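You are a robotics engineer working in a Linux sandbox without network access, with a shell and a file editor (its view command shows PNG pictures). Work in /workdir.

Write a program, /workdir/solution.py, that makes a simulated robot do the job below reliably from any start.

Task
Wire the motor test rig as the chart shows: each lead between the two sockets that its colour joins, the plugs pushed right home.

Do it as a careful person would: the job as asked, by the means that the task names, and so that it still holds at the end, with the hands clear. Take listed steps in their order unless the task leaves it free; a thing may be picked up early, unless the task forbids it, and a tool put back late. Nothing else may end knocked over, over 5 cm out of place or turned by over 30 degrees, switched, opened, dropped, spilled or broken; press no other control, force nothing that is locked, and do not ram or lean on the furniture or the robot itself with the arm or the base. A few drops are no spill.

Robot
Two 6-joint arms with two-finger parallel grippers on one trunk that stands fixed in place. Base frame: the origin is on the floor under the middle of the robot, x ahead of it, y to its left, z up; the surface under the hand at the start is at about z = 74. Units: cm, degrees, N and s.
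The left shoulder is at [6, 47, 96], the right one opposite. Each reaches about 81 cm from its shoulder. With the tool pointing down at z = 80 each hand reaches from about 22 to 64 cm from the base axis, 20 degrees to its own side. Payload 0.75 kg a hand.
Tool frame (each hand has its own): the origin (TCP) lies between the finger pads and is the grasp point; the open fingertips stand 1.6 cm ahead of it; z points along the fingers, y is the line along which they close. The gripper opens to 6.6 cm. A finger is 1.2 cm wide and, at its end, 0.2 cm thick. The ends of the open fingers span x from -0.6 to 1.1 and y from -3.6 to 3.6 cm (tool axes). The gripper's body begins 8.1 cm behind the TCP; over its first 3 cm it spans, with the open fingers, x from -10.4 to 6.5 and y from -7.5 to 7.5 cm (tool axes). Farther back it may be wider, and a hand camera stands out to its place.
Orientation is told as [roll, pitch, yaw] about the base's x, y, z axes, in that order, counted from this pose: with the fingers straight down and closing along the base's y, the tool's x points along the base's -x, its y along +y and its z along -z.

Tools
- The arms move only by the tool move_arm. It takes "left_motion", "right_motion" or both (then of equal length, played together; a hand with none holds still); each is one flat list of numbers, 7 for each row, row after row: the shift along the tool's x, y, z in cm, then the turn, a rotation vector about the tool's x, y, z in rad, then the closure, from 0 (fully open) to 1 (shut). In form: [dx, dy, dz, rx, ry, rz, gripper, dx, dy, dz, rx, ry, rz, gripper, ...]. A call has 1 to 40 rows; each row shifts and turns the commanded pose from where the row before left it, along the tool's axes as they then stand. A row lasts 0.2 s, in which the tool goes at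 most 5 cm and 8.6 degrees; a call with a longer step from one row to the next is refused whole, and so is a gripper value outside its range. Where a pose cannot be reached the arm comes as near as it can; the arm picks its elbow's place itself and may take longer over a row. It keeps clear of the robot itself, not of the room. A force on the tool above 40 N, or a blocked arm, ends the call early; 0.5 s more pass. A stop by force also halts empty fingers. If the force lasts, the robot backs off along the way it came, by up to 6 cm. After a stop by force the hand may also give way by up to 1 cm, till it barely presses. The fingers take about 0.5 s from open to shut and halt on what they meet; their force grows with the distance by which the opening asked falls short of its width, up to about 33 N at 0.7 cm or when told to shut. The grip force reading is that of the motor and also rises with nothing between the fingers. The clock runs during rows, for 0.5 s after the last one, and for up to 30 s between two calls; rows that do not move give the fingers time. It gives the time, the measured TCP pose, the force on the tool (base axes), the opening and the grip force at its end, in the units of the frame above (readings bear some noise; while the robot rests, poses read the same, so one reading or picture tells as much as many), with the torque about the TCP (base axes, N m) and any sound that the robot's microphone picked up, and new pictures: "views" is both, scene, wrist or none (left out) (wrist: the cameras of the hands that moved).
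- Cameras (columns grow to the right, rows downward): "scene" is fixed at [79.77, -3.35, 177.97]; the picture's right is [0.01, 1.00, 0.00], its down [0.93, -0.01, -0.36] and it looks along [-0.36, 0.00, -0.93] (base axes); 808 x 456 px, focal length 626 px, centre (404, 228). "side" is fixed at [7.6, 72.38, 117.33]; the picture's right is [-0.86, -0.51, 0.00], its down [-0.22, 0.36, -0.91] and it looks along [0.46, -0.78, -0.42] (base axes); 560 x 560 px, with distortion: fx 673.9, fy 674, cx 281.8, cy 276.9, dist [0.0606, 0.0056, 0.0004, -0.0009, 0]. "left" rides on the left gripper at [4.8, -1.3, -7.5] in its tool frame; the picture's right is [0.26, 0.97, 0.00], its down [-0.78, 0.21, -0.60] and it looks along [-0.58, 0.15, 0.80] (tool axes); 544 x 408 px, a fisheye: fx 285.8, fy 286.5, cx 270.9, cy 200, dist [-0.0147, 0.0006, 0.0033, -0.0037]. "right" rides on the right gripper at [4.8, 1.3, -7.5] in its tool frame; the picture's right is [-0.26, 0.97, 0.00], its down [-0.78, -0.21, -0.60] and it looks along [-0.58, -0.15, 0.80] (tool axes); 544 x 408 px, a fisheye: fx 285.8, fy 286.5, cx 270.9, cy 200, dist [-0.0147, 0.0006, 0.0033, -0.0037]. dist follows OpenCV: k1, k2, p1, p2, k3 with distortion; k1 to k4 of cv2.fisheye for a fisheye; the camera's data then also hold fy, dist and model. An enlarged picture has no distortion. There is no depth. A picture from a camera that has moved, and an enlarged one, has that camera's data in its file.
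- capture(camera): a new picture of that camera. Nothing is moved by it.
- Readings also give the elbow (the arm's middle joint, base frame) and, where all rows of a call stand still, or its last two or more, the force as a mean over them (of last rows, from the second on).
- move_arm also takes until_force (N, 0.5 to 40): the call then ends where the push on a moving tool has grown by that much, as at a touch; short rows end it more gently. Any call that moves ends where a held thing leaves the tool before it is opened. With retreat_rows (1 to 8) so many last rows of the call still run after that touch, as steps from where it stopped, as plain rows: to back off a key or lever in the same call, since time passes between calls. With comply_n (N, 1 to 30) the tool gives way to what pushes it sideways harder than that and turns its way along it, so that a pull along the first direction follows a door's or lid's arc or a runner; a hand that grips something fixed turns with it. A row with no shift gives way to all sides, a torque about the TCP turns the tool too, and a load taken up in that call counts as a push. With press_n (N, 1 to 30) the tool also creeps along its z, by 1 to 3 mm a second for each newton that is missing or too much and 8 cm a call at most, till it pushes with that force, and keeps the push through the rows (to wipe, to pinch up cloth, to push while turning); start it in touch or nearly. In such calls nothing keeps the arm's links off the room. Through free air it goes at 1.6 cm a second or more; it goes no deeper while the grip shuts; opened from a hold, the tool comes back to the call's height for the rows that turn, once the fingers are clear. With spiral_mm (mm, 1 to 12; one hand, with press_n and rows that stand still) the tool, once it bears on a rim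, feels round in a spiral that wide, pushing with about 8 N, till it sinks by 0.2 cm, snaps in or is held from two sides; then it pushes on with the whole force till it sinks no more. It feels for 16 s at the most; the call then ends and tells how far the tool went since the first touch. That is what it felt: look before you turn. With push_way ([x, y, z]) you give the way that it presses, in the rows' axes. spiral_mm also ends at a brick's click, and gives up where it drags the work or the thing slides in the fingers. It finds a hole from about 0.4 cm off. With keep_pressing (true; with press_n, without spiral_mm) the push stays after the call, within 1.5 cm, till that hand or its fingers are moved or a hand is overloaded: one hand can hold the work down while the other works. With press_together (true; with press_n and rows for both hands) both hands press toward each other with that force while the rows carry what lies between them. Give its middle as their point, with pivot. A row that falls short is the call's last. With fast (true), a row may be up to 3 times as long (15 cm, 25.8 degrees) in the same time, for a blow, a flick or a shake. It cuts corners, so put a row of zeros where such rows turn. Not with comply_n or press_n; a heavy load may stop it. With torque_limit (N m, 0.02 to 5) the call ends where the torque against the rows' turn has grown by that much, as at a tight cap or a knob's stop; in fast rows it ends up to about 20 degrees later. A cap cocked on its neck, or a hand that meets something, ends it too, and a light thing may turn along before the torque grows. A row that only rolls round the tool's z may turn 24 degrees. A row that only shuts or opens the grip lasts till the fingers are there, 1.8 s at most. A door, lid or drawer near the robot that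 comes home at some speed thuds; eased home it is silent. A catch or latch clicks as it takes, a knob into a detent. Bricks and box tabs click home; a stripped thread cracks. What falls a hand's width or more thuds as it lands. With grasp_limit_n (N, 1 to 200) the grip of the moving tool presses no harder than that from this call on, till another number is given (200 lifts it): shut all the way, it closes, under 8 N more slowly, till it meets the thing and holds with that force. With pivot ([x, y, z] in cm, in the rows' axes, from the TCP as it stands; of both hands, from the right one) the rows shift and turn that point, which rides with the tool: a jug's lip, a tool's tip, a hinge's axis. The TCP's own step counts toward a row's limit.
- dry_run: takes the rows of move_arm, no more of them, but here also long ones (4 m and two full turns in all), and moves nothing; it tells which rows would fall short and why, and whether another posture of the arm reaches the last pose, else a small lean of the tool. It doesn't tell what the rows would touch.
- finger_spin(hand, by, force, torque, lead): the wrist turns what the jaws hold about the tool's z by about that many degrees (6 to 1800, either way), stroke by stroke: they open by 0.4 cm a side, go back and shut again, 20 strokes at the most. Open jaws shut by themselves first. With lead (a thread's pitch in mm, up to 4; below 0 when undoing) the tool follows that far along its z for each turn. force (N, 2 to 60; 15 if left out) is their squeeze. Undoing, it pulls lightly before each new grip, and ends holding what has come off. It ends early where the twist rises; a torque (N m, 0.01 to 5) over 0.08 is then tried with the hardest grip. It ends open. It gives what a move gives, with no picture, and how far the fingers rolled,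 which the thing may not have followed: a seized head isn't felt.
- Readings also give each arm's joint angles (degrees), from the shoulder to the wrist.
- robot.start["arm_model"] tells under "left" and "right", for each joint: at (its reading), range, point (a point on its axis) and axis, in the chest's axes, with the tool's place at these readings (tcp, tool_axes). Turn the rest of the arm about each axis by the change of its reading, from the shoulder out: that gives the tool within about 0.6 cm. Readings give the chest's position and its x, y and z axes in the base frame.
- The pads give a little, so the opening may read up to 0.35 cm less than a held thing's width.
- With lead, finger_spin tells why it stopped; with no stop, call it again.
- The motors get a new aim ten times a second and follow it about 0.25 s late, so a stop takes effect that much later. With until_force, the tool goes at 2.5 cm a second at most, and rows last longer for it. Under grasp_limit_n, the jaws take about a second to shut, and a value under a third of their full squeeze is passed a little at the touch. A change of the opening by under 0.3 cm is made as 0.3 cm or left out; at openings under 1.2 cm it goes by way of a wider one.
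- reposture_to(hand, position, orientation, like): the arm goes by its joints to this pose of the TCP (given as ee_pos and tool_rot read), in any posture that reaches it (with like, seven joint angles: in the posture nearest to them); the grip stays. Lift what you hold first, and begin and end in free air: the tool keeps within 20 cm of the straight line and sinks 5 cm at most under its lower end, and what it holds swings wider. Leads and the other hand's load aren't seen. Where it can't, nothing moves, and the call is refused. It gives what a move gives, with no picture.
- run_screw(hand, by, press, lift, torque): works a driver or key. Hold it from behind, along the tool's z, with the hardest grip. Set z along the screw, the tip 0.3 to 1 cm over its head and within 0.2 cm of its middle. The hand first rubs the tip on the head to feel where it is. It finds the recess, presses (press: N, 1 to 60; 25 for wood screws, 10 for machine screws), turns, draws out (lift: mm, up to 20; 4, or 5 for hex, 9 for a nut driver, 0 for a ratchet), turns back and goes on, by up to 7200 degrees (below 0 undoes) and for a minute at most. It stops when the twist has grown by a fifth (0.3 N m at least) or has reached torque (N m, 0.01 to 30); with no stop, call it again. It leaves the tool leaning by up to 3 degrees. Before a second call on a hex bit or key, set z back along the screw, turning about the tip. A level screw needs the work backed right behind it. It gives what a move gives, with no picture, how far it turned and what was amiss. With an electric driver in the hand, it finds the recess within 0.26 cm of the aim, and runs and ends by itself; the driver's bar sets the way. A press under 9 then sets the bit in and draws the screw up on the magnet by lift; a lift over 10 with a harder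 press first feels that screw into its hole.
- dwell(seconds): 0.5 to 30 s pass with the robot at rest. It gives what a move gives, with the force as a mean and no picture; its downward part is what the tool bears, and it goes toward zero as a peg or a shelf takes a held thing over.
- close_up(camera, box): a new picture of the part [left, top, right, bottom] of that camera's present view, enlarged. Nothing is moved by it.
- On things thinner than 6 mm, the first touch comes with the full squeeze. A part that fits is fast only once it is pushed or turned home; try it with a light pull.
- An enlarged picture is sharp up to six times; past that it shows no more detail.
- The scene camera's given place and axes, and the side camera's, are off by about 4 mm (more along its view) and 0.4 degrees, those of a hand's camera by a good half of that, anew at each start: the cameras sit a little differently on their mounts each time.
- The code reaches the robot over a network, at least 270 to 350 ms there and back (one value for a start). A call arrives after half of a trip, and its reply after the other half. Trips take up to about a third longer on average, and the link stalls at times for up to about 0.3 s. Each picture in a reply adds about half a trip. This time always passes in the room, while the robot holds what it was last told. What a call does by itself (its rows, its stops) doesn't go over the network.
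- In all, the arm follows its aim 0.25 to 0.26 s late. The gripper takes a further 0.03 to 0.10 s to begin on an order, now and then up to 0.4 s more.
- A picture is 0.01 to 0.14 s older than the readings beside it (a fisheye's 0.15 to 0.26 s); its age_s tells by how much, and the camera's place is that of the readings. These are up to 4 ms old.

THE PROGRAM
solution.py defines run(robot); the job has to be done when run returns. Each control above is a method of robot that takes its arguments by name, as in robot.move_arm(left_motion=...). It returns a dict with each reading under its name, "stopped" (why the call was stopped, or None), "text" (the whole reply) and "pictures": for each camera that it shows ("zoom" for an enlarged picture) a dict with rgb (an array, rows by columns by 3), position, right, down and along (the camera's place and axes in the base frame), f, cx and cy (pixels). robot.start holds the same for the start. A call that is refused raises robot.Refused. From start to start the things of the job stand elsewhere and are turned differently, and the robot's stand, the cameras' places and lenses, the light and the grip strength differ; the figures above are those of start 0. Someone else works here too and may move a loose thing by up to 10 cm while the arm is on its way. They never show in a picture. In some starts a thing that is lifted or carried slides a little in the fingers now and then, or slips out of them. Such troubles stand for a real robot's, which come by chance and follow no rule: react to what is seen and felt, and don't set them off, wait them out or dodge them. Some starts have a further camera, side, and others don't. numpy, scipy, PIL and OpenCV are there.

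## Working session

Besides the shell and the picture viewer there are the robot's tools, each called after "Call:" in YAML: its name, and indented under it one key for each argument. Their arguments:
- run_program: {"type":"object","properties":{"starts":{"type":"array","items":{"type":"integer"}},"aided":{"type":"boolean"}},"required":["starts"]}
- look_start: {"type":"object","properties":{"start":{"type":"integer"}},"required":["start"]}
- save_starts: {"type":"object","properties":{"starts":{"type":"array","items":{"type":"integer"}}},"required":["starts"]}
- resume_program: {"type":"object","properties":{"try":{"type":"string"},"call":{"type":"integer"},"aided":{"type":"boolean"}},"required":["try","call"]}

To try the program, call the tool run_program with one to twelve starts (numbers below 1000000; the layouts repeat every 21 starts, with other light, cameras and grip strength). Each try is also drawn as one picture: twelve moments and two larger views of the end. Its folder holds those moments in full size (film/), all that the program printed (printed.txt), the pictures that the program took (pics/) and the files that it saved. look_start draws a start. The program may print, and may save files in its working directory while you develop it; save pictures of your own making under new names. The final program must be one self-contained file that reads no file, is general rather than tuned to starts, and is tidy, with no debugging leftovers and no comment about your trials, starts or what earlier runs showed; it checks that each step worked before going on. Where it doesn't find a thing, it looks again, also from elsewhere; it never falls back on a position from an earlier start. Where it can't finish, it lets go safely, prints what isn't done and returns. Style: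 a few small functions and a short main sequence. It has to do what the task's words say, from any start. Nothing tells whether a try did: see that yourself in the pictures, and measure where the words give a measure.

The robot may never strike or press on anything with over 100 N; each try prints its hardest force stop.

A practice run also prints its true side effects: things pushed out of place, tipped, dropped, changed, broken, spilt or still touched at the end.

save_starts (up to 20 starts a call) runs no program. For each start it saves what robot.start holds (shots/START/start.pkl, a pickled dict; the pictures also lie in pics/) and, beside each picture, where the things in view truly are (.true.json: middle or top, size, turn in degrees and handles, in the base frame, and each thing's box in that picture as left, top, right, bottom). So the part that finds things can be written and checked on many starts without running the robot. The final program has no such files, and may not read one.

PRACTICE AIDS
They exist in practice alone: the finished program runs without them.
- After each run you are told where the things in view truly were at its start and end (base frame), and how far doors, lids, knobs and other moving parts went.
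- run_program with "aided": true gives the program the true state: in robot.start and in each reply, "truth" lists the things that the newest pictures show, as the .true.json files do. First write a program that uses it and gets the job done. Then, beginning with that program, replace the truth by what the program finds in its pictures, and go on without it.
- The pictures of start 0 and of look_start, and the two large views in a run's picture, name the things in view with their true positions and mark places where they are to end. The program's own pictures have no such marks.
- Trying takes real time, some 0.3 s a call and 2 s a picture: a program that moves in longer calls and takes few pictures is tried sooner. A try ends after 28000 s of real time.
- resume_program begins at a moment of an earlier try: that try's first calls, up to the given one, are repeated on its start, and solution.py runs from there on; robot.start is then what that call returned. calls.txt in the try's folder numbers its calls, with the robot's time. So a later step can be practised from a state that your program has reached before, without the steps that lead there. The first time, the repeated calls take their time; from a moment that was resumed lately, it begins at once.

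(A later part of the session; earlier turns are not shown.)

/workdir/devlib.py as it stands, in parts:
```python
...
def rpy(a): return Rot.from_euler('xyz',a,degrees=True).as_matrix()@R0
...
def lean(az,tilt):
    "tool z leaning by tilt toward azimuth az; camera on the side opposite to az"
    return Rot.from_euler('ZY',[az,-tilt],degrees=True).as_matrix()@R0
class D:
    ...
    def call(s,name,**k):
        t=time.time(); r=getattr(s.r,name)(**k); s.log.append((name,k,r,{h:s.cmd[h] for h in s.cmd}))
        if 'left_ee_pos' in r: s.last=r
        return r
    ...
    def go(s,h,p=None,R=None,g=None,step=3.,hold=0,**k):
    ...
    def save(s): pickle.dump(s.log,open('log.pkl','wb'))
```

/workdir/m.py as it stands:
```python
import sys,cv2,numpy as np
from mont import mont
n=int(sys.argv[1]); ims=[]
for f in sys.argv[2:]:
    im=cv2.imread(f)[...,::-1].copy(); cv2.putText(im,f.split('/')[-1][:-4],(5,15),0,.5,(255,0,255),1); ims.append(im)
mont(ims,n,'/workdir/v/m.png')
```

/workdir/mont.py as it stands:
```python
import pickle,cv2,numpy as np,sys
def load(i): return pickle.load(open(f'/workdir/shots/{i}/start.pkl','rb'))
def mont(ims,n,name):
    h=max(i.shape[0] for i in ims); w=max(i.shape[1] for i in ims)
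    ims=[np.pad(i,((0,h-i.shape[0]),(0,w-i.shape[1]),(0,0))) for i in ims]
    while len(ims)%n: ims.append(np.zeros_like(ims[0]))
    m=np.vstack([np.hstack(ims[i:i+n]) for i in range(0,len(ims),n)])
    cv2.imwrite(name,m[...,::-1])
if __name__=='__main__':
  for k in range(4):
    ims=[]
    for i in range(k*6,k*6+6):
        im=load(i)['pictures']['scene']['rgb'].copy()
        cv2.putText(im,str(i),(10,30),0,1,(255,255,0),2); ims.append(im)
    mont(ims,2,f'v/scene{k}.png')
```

View /workdir/v/m.png

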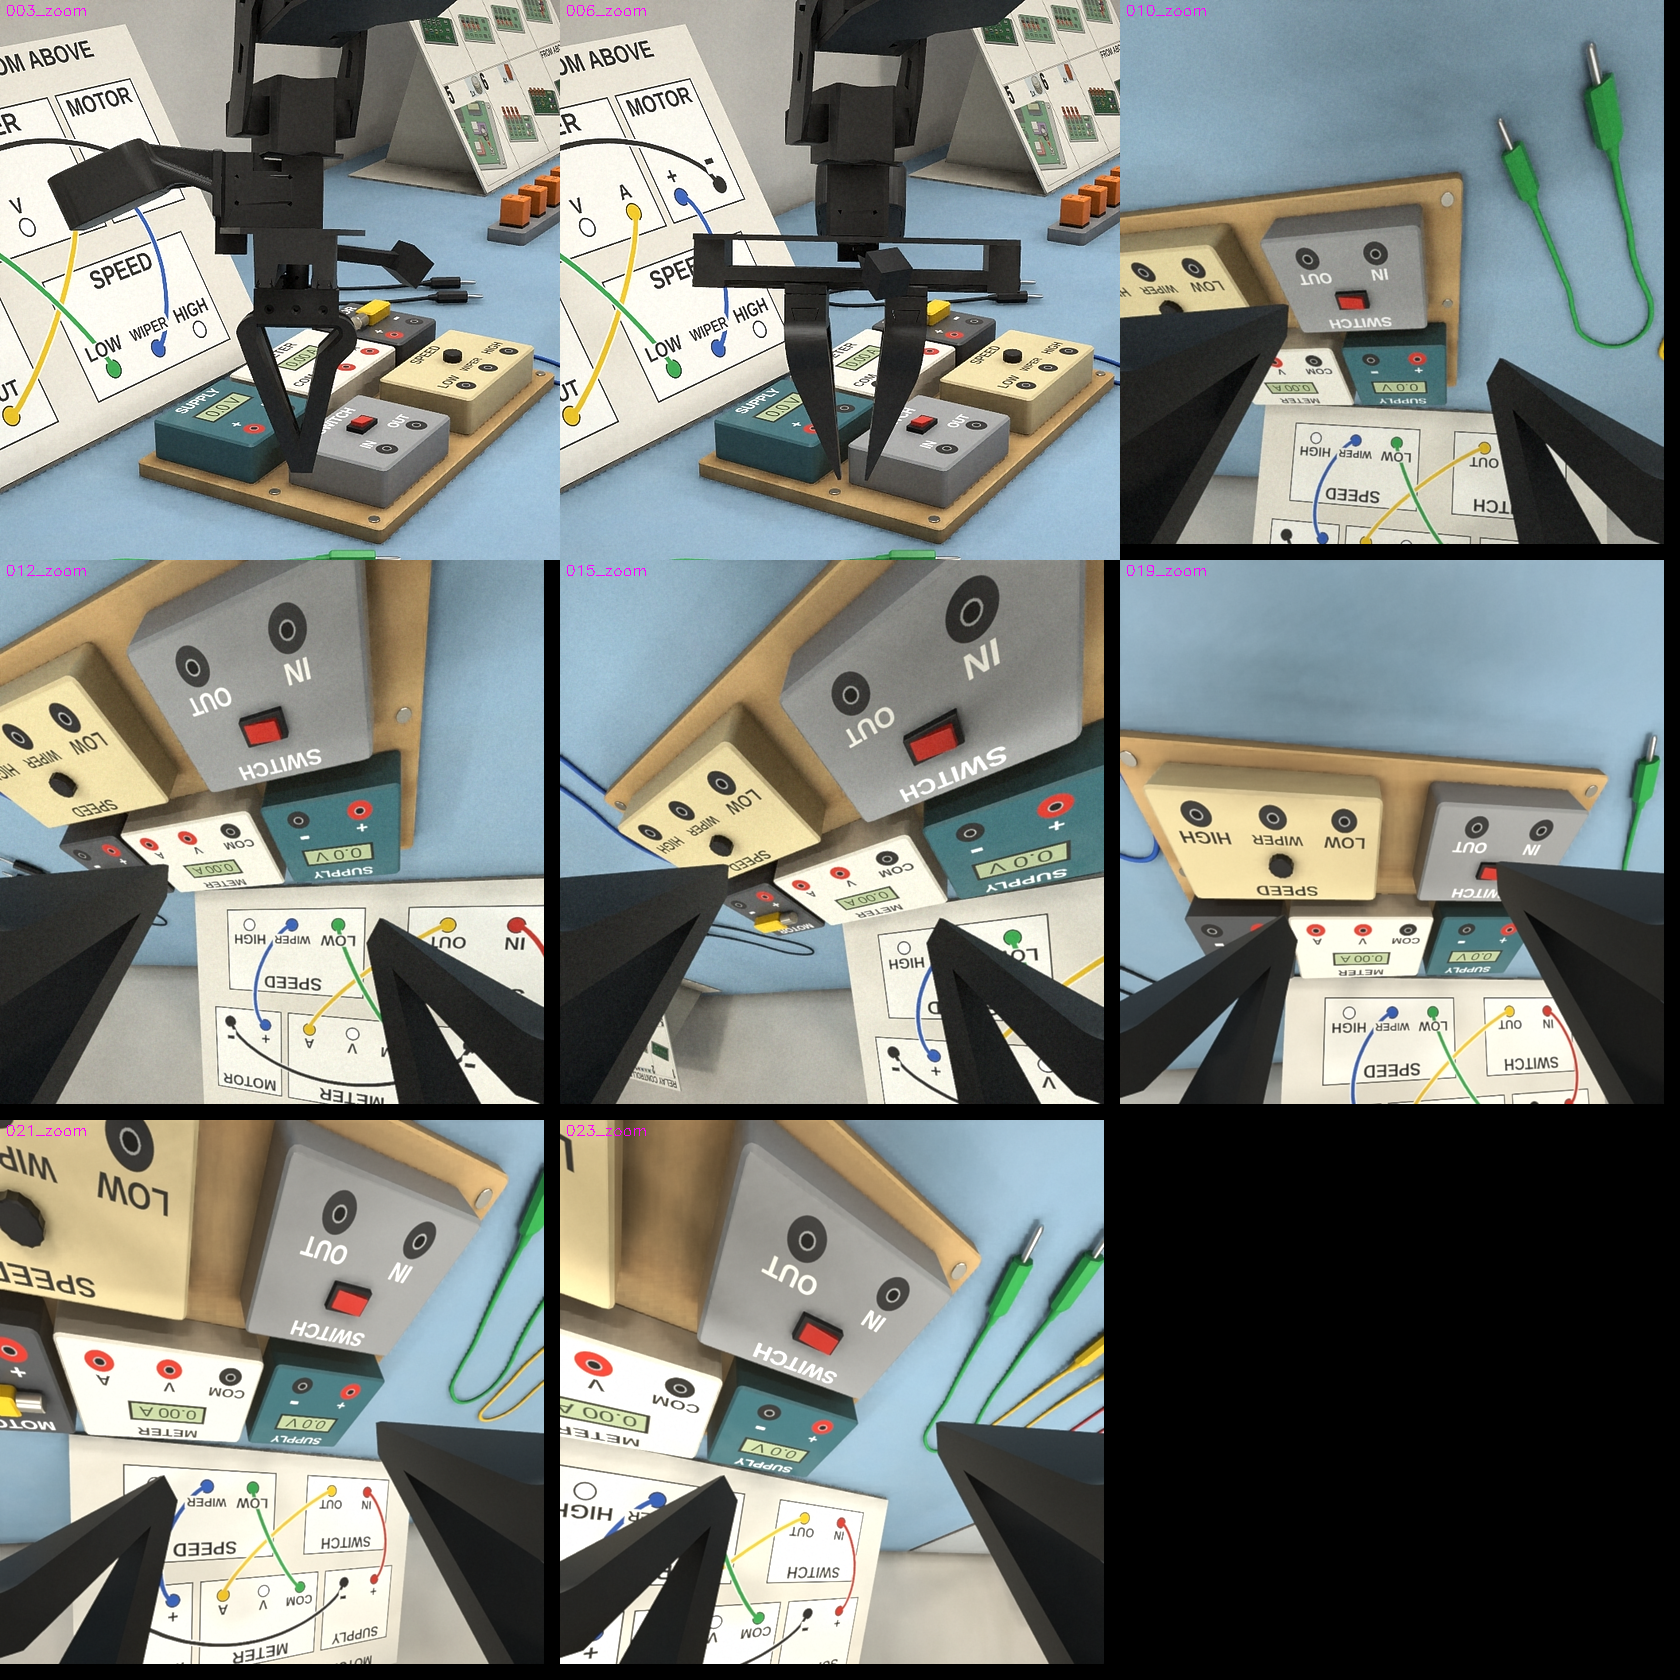

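```bash
cd /workdir; cat > geo.py <<'E'
import numpy as np,json,cv2,pickle
def cam(path):
    c=json.load(open(path+'.json')); c={k:(np.array(v) if isinstance(v,list) else v) for k,v in c.items()}
    c['rgb']=cv2.imread(path+'.png')[...,::-1].copy(); return c
def ray(c,uv):
    d=c['along']+c['right']*(uv[0]-c['cx'])/c['f']+c['down']*(uv[1]-c['cy'])/c['f']; return d/np.linalg.norm(d)
def onz(c,uv,z):
    d=ray(c,uv); return c['position']+d*(z-c['position'][2])/d[2]
def tri(obs):
    A=np.zeros((3,3));b=np.zeros(3)
    for c,uv in obs:
        d=ray(c,uv);M=np.eye(3)-np.outer(d,d);A+=M;b+=M@c['position']
    return np.linalg.solve(A,b)
E
python3 -c "
from geo import *
a=cam('runs/003_start0/pics/004_zoom'); b=cam('runs/003_start0/pics/008_zoom')
A=dict(HIGH=(205,77),WIPER=(279,77),LOW=(354,77),OUT=(508,77),IN=(590,77),Mm=(151,249),Mp=(221,249),A=(302,249),V=(376,249),COM=(449,249),Sm=(550,249),Sp=(627,249))
B=dict(HIGH=(473,197),WIPER=(448,217),LOW=(422,239),OUT=(361,287),IN=(325,316),Sp=(163,291),Sm=(201,266),V=(275,216),A=(304,197),Mp=(334,176),Mm=(358,160))
for k in A: print(k,onz(a,A[k],78).round(2), tri([(a,A[k]),(b,B[k])]).round(2) if k in B else '')
print(tri([(a,(667,71)),(b,(310,402))]),tri([(a,(670,204)),(b,(189,368))]))
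# rectified top view
s=40;X,Y=np.meshgrid(np.arange(64,40,-1/s),np.arange(12,-22,-1/s),indexing='ij')
P=np.stack([X,Y,0*X+78],-1)-a['position']
u=P@a['right']/(P@a['along'])*a['f']+a['cx'];v=P@a['down']/(P@a['along'])*a['f']+a['cy']
cv2.imwrite('v/top.png',cv2.remap(a['rgb'],u.astype('f4'),v.astype('f4'),cv2.INTER_CUBIC)[...,::-1])
"
```

```text
HIGH [ 45.38 -20.38  78.  ] [ 44.72 -20.75  77.87]
WIPER [ 45.4  -16.41  78.  ] [ 44.74 -16.78  77.88]
LOW [ 45.43 -12.39  78.  ] [ 44.74 -12.77  77.85]
OUT [45.48 -4.14 78.  ] [44.81 -4.51 77.9 ]
IN [45.5   0.25 78.  ] [44.84 -0.12 77.89]
Mm [ 54.79 -22.68  78.  ] [ 54.17 -23.08  77.92]
Mp [ 54.81 -19.05  78.  ] [ 54.18 -19.45  77.94]
A [ 54.83 -14.85  78.  ] [ 54.21 -15.25  77.87]
V [ 54.86 -11.01  78.  ] [ 54.23 -11.41  77.9 ]
COM [54.88 -7.22 78.  ] 
Sm [54.91 -1.99 78.  ] [54.27 -2.41 77.91]
Sp [54.94  2.01 78.  ] [54.33  1.59 77.9 ]
[43.46288047  4.22204255 74.94196674] [51.09599314  4.11706476 74.94481934]
```

View /workdir/v/top.png

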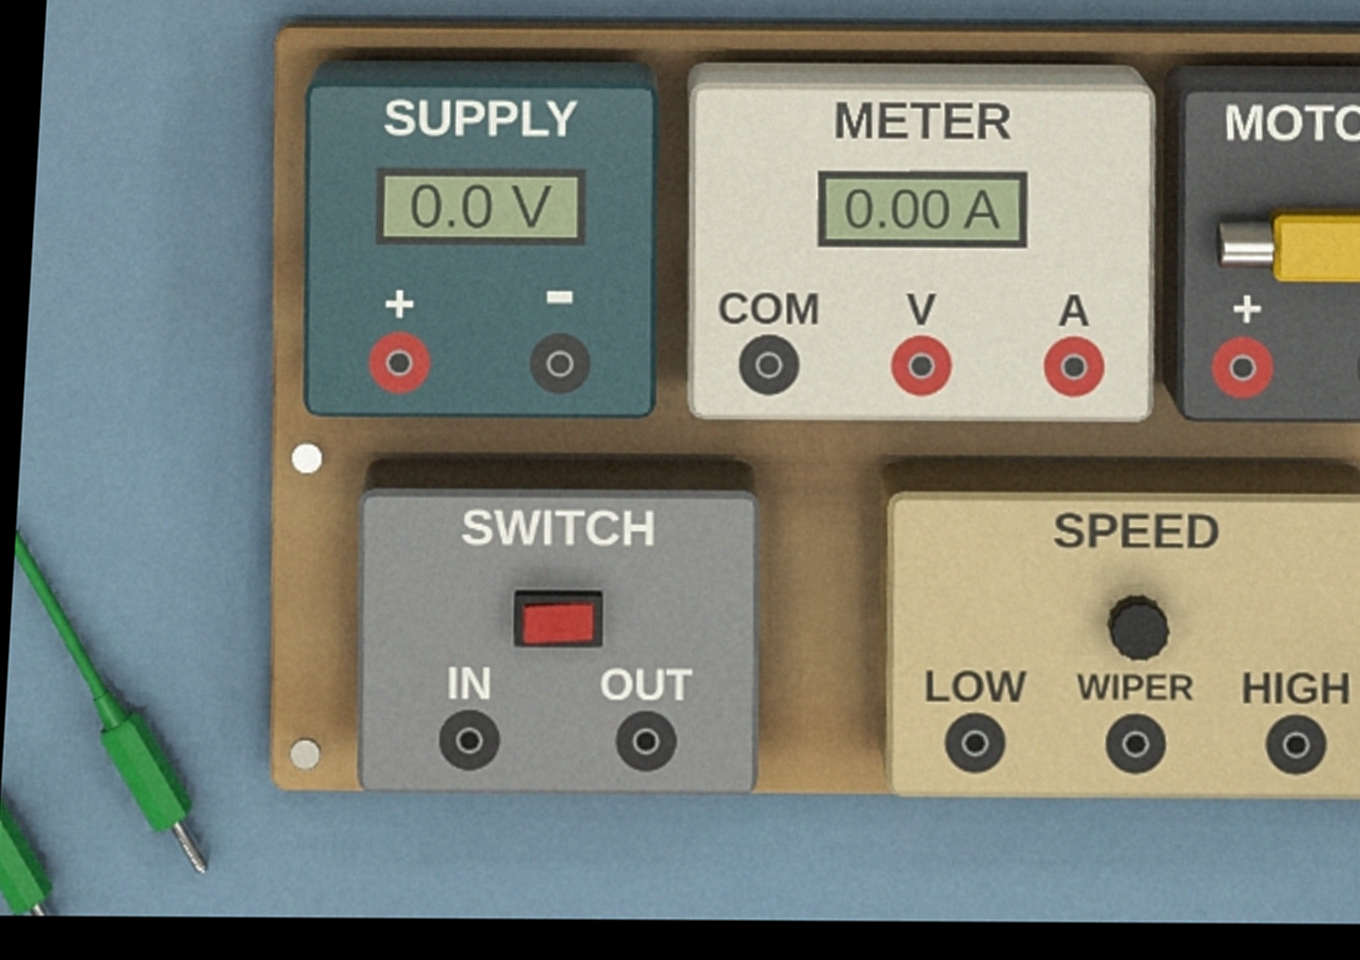

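```bash
cd /workdir; cat > e3.py <<'E'
def plugs(r,name):
    return [(t['centre'],t['yaw'],t['tilt']) for t in r['truth'] if t['name']==name]
def run(robot):
    d=D(robot)
    print(type(robot.start['truth']), str(robot.start['truth'])[:300])
    d.go('right',[36,-35,100],lean(0,0))
    c=np.array([36.9,28.4,74.55]); az=19
    u=np.array([np.cos(np.radians(az)),np.sin(np.radians(az)),0])
    R=lean(az,-40)
    G=np.array([0.0,0,1.3])
    p=c+0.35*u-R@G
    d.go('left',p+[0,0,10],R,g=0.6)
    d.go('left',p+[0,0,2],R,hold=2)
    d.call('close_up',camera='left',box=[170,40,370,240])
    d.call('close_up',camera='side',box=[150,330,330,510])
    d.go('left',p+[0,0,-.6],R,step=.5,hold=2)
    d.call('close_up',camera='left',box=[170,40,370,240])
    d.call('close_up',camera='side',box=[150,330,330,510])
    d.go('left',g=1,hold=3)
    d.call('close_up',camera='left',box=[170,40,370,240])
    d.go('left',p+[0,0,10],R,hold=2)
    d.call('close_up',camera='left',box=[170,40,370,240])
    d.call('capture',camera='side')
    R=lean(-35,50)
    S=np.array([54.6,1.8,78])
    d.go('left',[42,15,88],R)
    d.call('capture',camera='side')
    d.go('left',S+[0,0,5]-R@G,R,hold=2,views='both')
    d.call('close_up',camera='left',box=[170,40,370,240])
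    d.call('capture',camera='side')
    r=d.call('close_up',camera='scene',box=[370,260,500,350])
    print(r['truth'])
    d.save()
E
cat devlib.py e3.py > solution.py
cat > last.sh <<'E'
cd /workdir; cd $(ls -d runs/* | tail -1)/pics; pwd; python3 ../../../m.py ${1:-3} $(ls *.png | grep -v '^000_' | tail -${2:-100})
E
```

```text
(no output)
```

Call:
run_program:
  starts: [0]
  aided: true

```text
start 0: the program ran to its end; ended at 26 s after 19 calls; force stops 0; side effects: rig red b is still touched; picture: runs/005_start0/film.png
truly, at the start (base frame, cm): red lead middle [46.6, 34.1, 74.2]; red plug middle [35.5, 32.4, 74.6], turned -71.0 degrees; red plug middle [36.9, 28.4, 74.6], turned -71.0 degrees; yellow lead middle [51.6, 23.9, 74.2]; yellow plug middle [40.3, 23.7, 74.6], turned -78.0 degrees; yellow plug middle [41.2, 19.6, 74.6], turned -78.0 degrees; green lead middle [50.5, 15.7, 74.2]; green plug middle [40.0, 11.9, 74.6], turned -59.0 degrees; green plug middle [42.2, 8.3, 74.6], turned -59.0 degrees; blue lead middle [43.0, -27.3, 74.2]; blue plug middle [31.6, -27.7, 74.6], turned -55.0 degrees; blue plug middle [34.0, -31.1, 74.6], turned -55.0 degrees; black lead middle [68.2, -35.3, 74.2]; black plug middle [57.9, -39.7, 74.6], turned -56.0 degrees; black plug middle [60.2, -43.2, 74.6], turned -56.0 degrees; wiring chart middle [77.0, 0.8, 87.3], turned -94.0 degrees
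truly, at the end (base frame, cm): red lead middle [52.1, 13.7, 79.2]; red plug middle [40.0, 26.1, 74.8], turned -144.0 degrees; red plug middle [52.6, 3.4, 81.6], turned -123.0 degrees; yellow lead middle [51.6, 23.9, 74.2]; yellow plug middle [40.3, 23.7, 74.6], turned -78.0 degrees; yellow plug middle [41.2, 19.6, 74.6], turned -78.0 degrees; green lead middle [50.5, 15.7, 74.2]; green plug middle [40.0, 11.9, 74.6], turned -59.0 degrees; green plug middle [42.2, 8.3, 74.6], turned -59.0 degrees; blue lead middle [43.0, -27.3, 74.2]; blue plug middle [31.6, -27.7, 74.6], turned -55.0 degrees; blue plug middle [34.0, -31.1, 74.6], turned -55.0 degrees; black lead middle [68.2, -35.3, 74.2]; black plug middle [57.9, -39.7, 74.6], turned -56.0 degrees; black plug middle [60.2, -43.2, 74.6], turned -56.0 degrees; wiring chart middle [77.0, 0.8, 87.3], turned -94.0 degrees
1.04 32.7 q [43.0, 13.2, 0.0, 121.6, -60.2, 6.5, 72.7] None
16 left t 23.5 to [53.78  2.37 83.84] err [-0.37  2.46 -2.02] [0.8 8.7 4.2] F [-6.7, 5.9, 2.8] w 1.04 33.6 q [43.4, 44.3, 0.0, 79.6, -22.0, 15.2, 33.5] None
[{'name': 'red lead', 'centre': [52.1, 13.7, 79.2], 'corners': [[55.8, 5.9, 84.8], [41.8, 24.5, 75.3], [41.8, 24.5, 75.3], [53.1, 3.4, 84.0]], 'top_z': 86.0}, {'name': 'red plug', 'centre': [40.0, 26.1, 74.8], 'size': [1.1, 1.1, 5.3], 'yaw': -144.0, 'tilt': 78, 'foot_top_z': [73.4, 76.1]}, {'name': 'red plug', 'centre': [52.6, 3.4, 81.6], 'size': [1.1, 1.1, 5.3], 'yaw': -123.0, 'tilt': 10, 'foot_top_z': [78.8, 84.3]}, {'name': 'yellow lead', 'centre': [51.6, 23.9, 74.2], 'corners': [[59.0, 23.9, 74.2], [58.5, 26.9, 74.2], [42.7, 24.2, 74.6], [43.6, 20.1, 74.6]], 'top_z': 74.6}, {'name': 'yellow plug', 'centre': [40.3, 23.7, 74.6], 'size': [1.1, 1.1, 5.3], 'yaw': -78.0, 'tilt': 90, 'foot_top_z':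 [74.0, 75.1]}, {'name': 'yellow plug', 'centre': [41.2, 19.6, 74.6], 'size': [1.1, 1.1, 5.3], 'yaw': -78.0, 'tilt': 90, 'foot_top_z': [74.0, 75.1]}, {'name': 'green lead', 'centre': [50.5, 15.7, 74.2], 'corners': [[57.2, 18.3, 74.2], [56.0, 20.6, 74.2], [42.1, 13.1, 74.6], [44.3, 9.5, 74.6]], 'top_z': 74.6}, {'name': 'green plug', 'centre': [40.0, 11.9, 74.6], 'size': [1.1, 1.1, 5.3], 'yaw': -59.0, 'tilt': 90, 'foot_top_z': [74.0, 75.1]}, {'name': 'green plug', 'centre': [42.2, 8.3, 74.6], 'size': [1.1, 1.1, 5.3], 'yaw': -59.0, 'tilt': 90, 'foot_top_z': [74.0, 75.1]}, {'name': 'blue lead', 'centre': [43.0, -27.3, 74.2], 'corners': [[50.3, -26.6, 74.2], [33.6, -26.3, 74.6], [36.0, -29.7, 74.6], [49.9, -29.1, 74.2]], 'top_z': 74.6}, {'name': 'blue plug', 'centre': [31.6, -27.7, 74.6], 'size': [1.1, 1.1, 5.3], 'yaw': -55.0, 'tilt': 90, 'foot_top_z': [74.0, 75.1]}, {'name': 'blue plug', 'centre': [34.0, -31.1, 74.6], 'size': [1.1, 1.1, 5.3], 'yaw': -55.0, 'tilt': 90, 'foot_top_z': [74.0, 75.1]}, {'name': 'black lead', 'centre': [68.2, -35.3, 74.2], 'corners': [[74.7, -32.3, 74.2], [73.4, -30.1, 74.2], [59.9, -38.3, 74.6], [62.3, -41.8, 74.6]], 'top_z': 74.6}, {'name': 'black plug', 'centre': [57.9, -39.7, 74.6], 'size': [1.1, 1.1, 5.3], 'yaw': -56.0, 'tilt': 90, 'foot_top_z': [74.0, 75.1]}, {'name': 'black plug', 'centre': [60.2, -43.2, 74.6], 'size': [1.1, 1.1, 5.3], 'yaw': -56.0, 'tilt': 90, 'foot_top_z': [74.0, 75.1]}, {'name': 'wiring chart', 'centre': [77.0, 0.8, 87.3], 'size': [42.0, 19.3, 26.5], 'yaw': -94.0, 'tilt': 0, 'foot_top_z': [74.0, 100.5]}]
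```

```bash
bash /workdir/last.sh 4; cd /workdir; cut -c1-250 $(ls -d runs/* | tail -1)/printed.txt
```

```text
/workdir/runs/005_start0/pics
<class 'list'> [{'name': 'red lead', 'centre': [46.6, 34.1, 74.2], 'corners': [[54.1, 35.5, 74.2], [53.4, 37.6, 74.2], [37.8, 33.2, 74.6], [39.2, 29.2, 74.6]], 'top_z': 74.6}, {'name': 'red plug', 'centre': [35.5, 32.4, 74.6], 'size': [1.1, 1.1, 5.3]
1 right t 2.1 to [ 36. -35. 100.] err [ 0.16  0.24 -0.15] [ 0.   0.1 -0.1] F [6.3, 3.0, 0.3] w 6.6 0.0 q [22.0, -5.0, 0.0, 107.7, 0.1, 77.5, 22.1] None
2 left t 4.8 to [38.02 28.79 85.55] err [ 0.14 -0.23  0.36] [-0.5 -0.9 -0.1] F [-2.0, 1.0, 0.8] w 2.6 0.0 q [17.8, 32.8, 0.0, 90.8, 22.8, 89.3, 29.3] None
3 left t 6.6 to [38.02 28.79 77.55] err [-0.11 -0.23  0.35] [-0.6 -0.1 -0.2] F [-3.4, 1.3, 3.2] w 2.6 0.0 q [17.8, 42.6, 0.0, 91.4, 23.3, 80.6, 25.2] None
6 left t 10.2 to [38.02 28.79 74.95] err [-0.03 -0.24  1.31] [-0.3  0.7  0.6] F [-11.1, 5.9, 26.2] w 2.68 2.6 q [17.6, 45.4, 0.0, 90.4, 23.7, 79.8, 25.3] None
9 left t 13.2 to [38.02 28.79 74.95] err [-0.13  0.36  1.27] [0.3 1.5 0.9] F [-8.3, 7.9, 27.1] w 1.04 32.8 q [17.0, 45.5, 0.0, 90.5, 23.2, 80.3, 25.7] None
11 left t 15.8 to [38.02 28.79 85.55] err [-0.31 -0.29 -0.75] [-0.2  1.2  0. ] F [0.3, -1.6, -4.7] w 1.04 32.9 q [17.9, 34.8, 0.0, 90.7, 23.2, 89.7, 29.3] None
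14 left t 20.5 to [42. 15. 88.] err [-0.15  1.27 -0.1 ] [0.6 9.  4.8] F [2.4, -2.6, -0.8] w 1.04 32.7 q [43.0, 13.2, 0.0, 121.6, -60.2, 6.5, 72.7] None
16 left t 23.5 to [53.78  2.37 83.84] err [-0.37  2.46 -2.02] [0.8 8.7 4.2] F [-6.7, 5.9, 2.8] w 1.04 33.6 q [43.4, 44.3, 0.0, 79.6, -22.0, 15.2, 33.5] None
[{'name': 'red lead', 'centre': [52.1, 13.7, 79.2], 'corners': [[55.8, 5.9, 84.8], [41.8, 24.5, 75.3], [41.8, 24.5, 75.3], [53.1, 3.4, 84.0]], 'top_z': 86.0}, {'name': 'red plug', 'centre': [40.0, 26.1, 74.8], 'size': [1.1, 1.1, 5.3], 'yaw': -144.0, 
```

View /workdir/v/m.png

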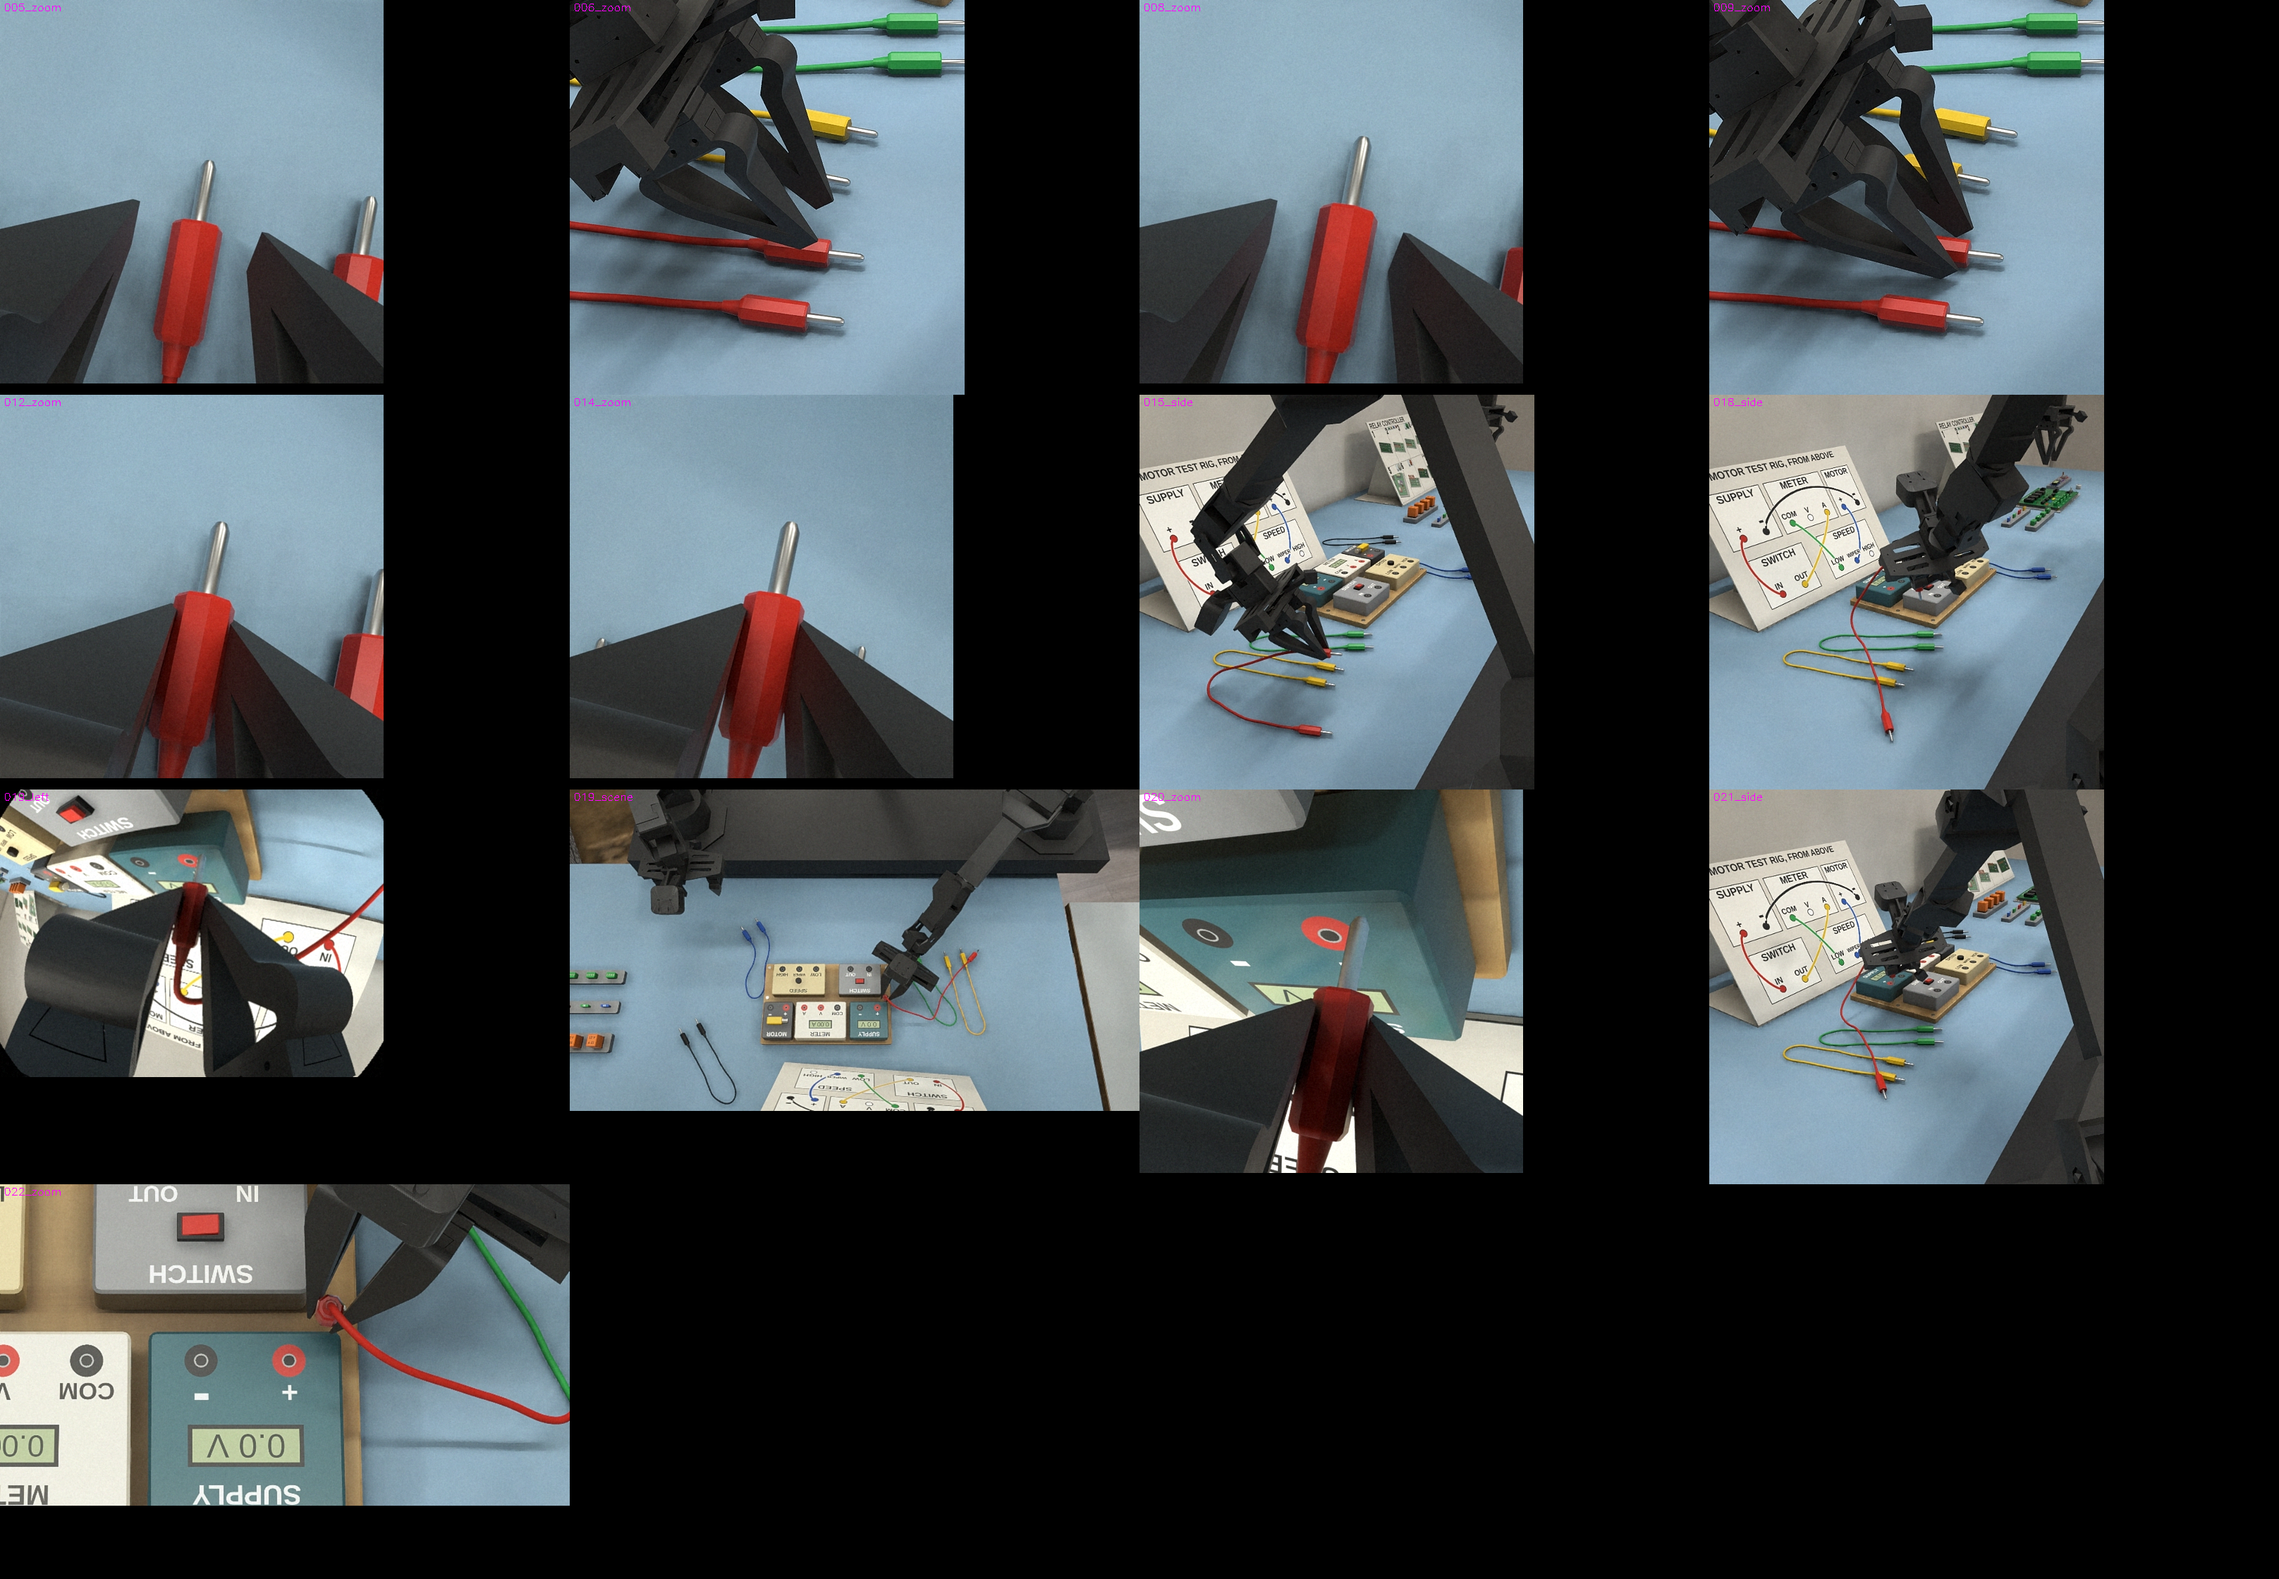

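```bash
cd /workdir; python3 -c "
import pickle
L=pickle.load(open('runs/005_start0/log.pkl','rb'))
for i in (6,9,11,14,16):
    print(i,[l for l in L[i][2]['text'].split('\n') if not l.startswith(('right','chest','left_'))], len(L[i][1]['left_motion'])/7)
"
```

```text
6 ['t: 10.2', "left joints allow a turn about the tool's z of: [200.0, -150.0]"] 8.0
9 ['t: 13.2', "left joints allow a turn about the tool's z of: [200.0, -150.0]"] 4.0
11 ['t: 15.8', "left joints allow a turn about the tool's z of: [200.0, -140.0]"] 6.0
14 ['t: 20.5', "left hand out of reach, approached as far as the arm can: row 13 (row 13: the arm can't take that pose from this posture; short by 0.3 cm and 2.0 degrees)", "left joints allow a turn about the tool's z of: [250.0, -110.0]"] 14.0
16 ['t: 23.5', "left joints allow a turn about the tool's z of: [210.0, -140.0]"] 8.0
```

```bash
cd /workdir; cat > kin.py <<'E'
import numpy as np
from scipy.spatial.transform import Rotation as Rot
R0=np.diag([-1.,1,-1])
def rot(axes,angles): return Rot.from_euler(axes,angles,degrees=True).as_matrix()
C=rot('Y',-90)@R0
UP,FORE,TOOL,OFF=30.59,30.0,20.0,11.2
SH={'left':np.array([6,47,96.]),'right':np.array([6,-47,96.])}
def fk(h,q):
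    "q: azimuth, shoulder, elbow, roll, pitch, roll"
    up=rot('ZY',[q[0],q[1]+OFF-90]); fo=rot('ZY',[q[0],q[1]+q[2]-90])
    R=fo@rot('XYX',q[3:])@C
    return SH[h]+UP*up[:,0]+FORE*fo[:,0]+TOOL*R[:,2],R
def ik(h,p,R):
    w=p-TOOL*R[:,2]-SH[h]; r=np.linalg.norm(w)
    if r>=UP+FORE: return None
    az=np.degrees(np.arctan2(w[1],w[0])); el=np.degrees(np.arcsin(w[2]/r))
    a=np.degrees(np.arccos((UP**2+r*r-FORE**2)/(2*UP*r))); b=np.degrees(np.arccos((FORE**2+r*r-UP**2)/(2*FORE*r)))
    q1=90-el-a-OFF; q2=90-el+b-q1
    M=rot('ZY',[az,q1+q2-90]).T@R@C.T
    return np.array([az,q1,q2,np.degrees(np.arctan2(M[1,0],-M[2,0])),np.degrees(np.arccos(np.clip(M[0,0],-1,1))),np.degrees(np.arctan2(M[0,1],M[0,2]))])
E
python3 -c "
from kin import *
from devlib import *
L=pickle.load(open('runs/004_start0/log.pkl','rb'))
for l in L[::3]:
  r=l[2]
  if 'left_ee_pos' in r:
    for h in SH:
        p,R=np.array(r[h+'_ee_pos']),rpy(r[h+'_tool_rot'])
        q=ik(h,p,R); print(h,q.round(1),r[h+'_joint angles'],np.abs(fk(h,q)[0]-p).max().round(4))
"
cat >> devlib.py <<'E'
def goj(d,h,p,R,g=None,hold=2,**k):
    q0=ik(h,*d.cmd[h]); q1=ik(h,np.array(p,float),R)
    if g is not None: d.g[h]=g
    P=[fk(h,q0+(q1-q0)*t) for t in np.linspace(0,1,11)]
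    n=int(np.ceil(max(np.abs(q1-q0).max()/9,max(max(np.linalg.norm(a[0]-b[0])/3,Rot.from_matrix(a[1].T@b[1]).magnitude()/.13) for a,b in zip(P,P[1:]))*10,1)))
    P=[fk(h,q0+(q1-q0)*t) for t in np.linspace(0,1,n+1)]
    rows=[float(v) for a,b in zip(P,P[1:]) for v in (*(a[1].T@(b[0]-a[0])),*Rot.from_matrix(a[1].T@b[1]).as_rotvec(),d.g[h])]+[0,0,0,0,0,0,d.g[h]]*hold
    d.cmd[h]=P[-1]
    r=d.call('move_arm',**{h+'_motion':rows},**k)
    e=np.array(r[h+'_ee_pos'])-p; er=np.degrees(Rot.from_matrix(rpy(r[h+'_tool_rot'])@R.T).as_rotvec())
    print(len(d.log)-1,h,'t',r['t'],'err',e.round(2),er.round(1),'q',q1.round(0),r['stopped'],[l for l in r['text'].split('\n') if 'reach' in l])
    return r
E
cat > e4.py <<'E'
def run(robot):
    d=D(robot)
    goj(d,'right',[28,-42,100],lean(0,0)); goj(d,'left',[28,42,100],lean(0,0))
    d.call('capture',camera='scene')
    c=robot.start['pictures']['scene']
    P=np.array([[x,y,77] for x in(41,65) for y in(-27,27)])-c['position']
    u=P@c['right']/(P@c['along'])*c['f']+c['cx'];v=P@c['down']/(P@c['along'])*c['f']+c['cy']
    d.call('close_up',camera='scene',box=[int(u.min()),int(v.min()),int(u.max()),int(v.max())])
    for h,s in(('left',1),('right',-1)):
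        for p,a,t in (([40,5,98],0,0),([42,10,92],-10,-12),([44,8,90],-60,0),([40,12,90],-40,-10),([38,10,88],20,10),([46,4,90],-20,25),([45,8,84],-10,50),([52,8,85],-15,50),([53,-2,85],-25,50),([52,4,85],-70,50),([45,0,85],-10,50),([46,25,88],-80,0),([50,22,86],-90,-15),([34,5,82],-20,0)):
            p=np.array(p)*[1,s,1]; R=lean(a*s,t); q=ik(h,p,R)
            if q is None or q[1]>68: print('skip',p,a,t); continue
            goj(d,h,p,R)
            d.call('close_up',camera=h,box=[110,0,430,280])
        goj(d,h,[36,25*s,95],lean(0,0))
        goj(d,h,[28,42*s,100],lean(0,0))
    d.save()
E
cat devlib.py kin.py e4.py > solution.py
```

```text
left [-53.   21.5  66.7  -0.   92.6 -52.7] [53.0, 21.5, 0.0, 66.8, 0.1, 92.5, 52.7] 0.0
right [43.  17.1 84.1 -0.  79.6 42.8] [43.0, 17.1, 0.0, 84.1, 0.0, 79.6, 42.7] 0.0
left [-54.5  34.1  60.3  -0.3  85.4 -54.3] [54.5, 34.0, 0.0, 60.5, 0.4, 85.3, 54.2] 0.0
right [ 2.200e+01 -5.200e+00  1.079e+02  1.000e-01  7.760e+01  2.210e+01] [22.0, -5.2, 0.0, 107.9, 0.1, 77.6, 22.1] 0.0
left [-51.3  36.7  70.   14.8  45.7 -29.4] [51.3, 36.7, 0.0, 70.1, -14.8, 45.7, 29.3] 0.0
right [ 2.21e+01 -5.30e+00  1.08e+02  1.00e-01  7.76e+01  2.21e+01] [22.0, -5.3, 0.0, 108.0, 0.2, 77.6, 22.1] 0.0
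left [-3.920e+01 -6.000e-01  1.028e+02  1.000e-01  7.770e+01 -3.910e+01] [39.1, -0.6, 0.0, 102.8, 0.0, 77.7, 39.0] 0.0
right [46.9 31.5 84.2 -2.4 34.4  3.7] [46.8, 31.5, 0.0, 84.2, -2.2, 34.5, 3.4] 0.0
```

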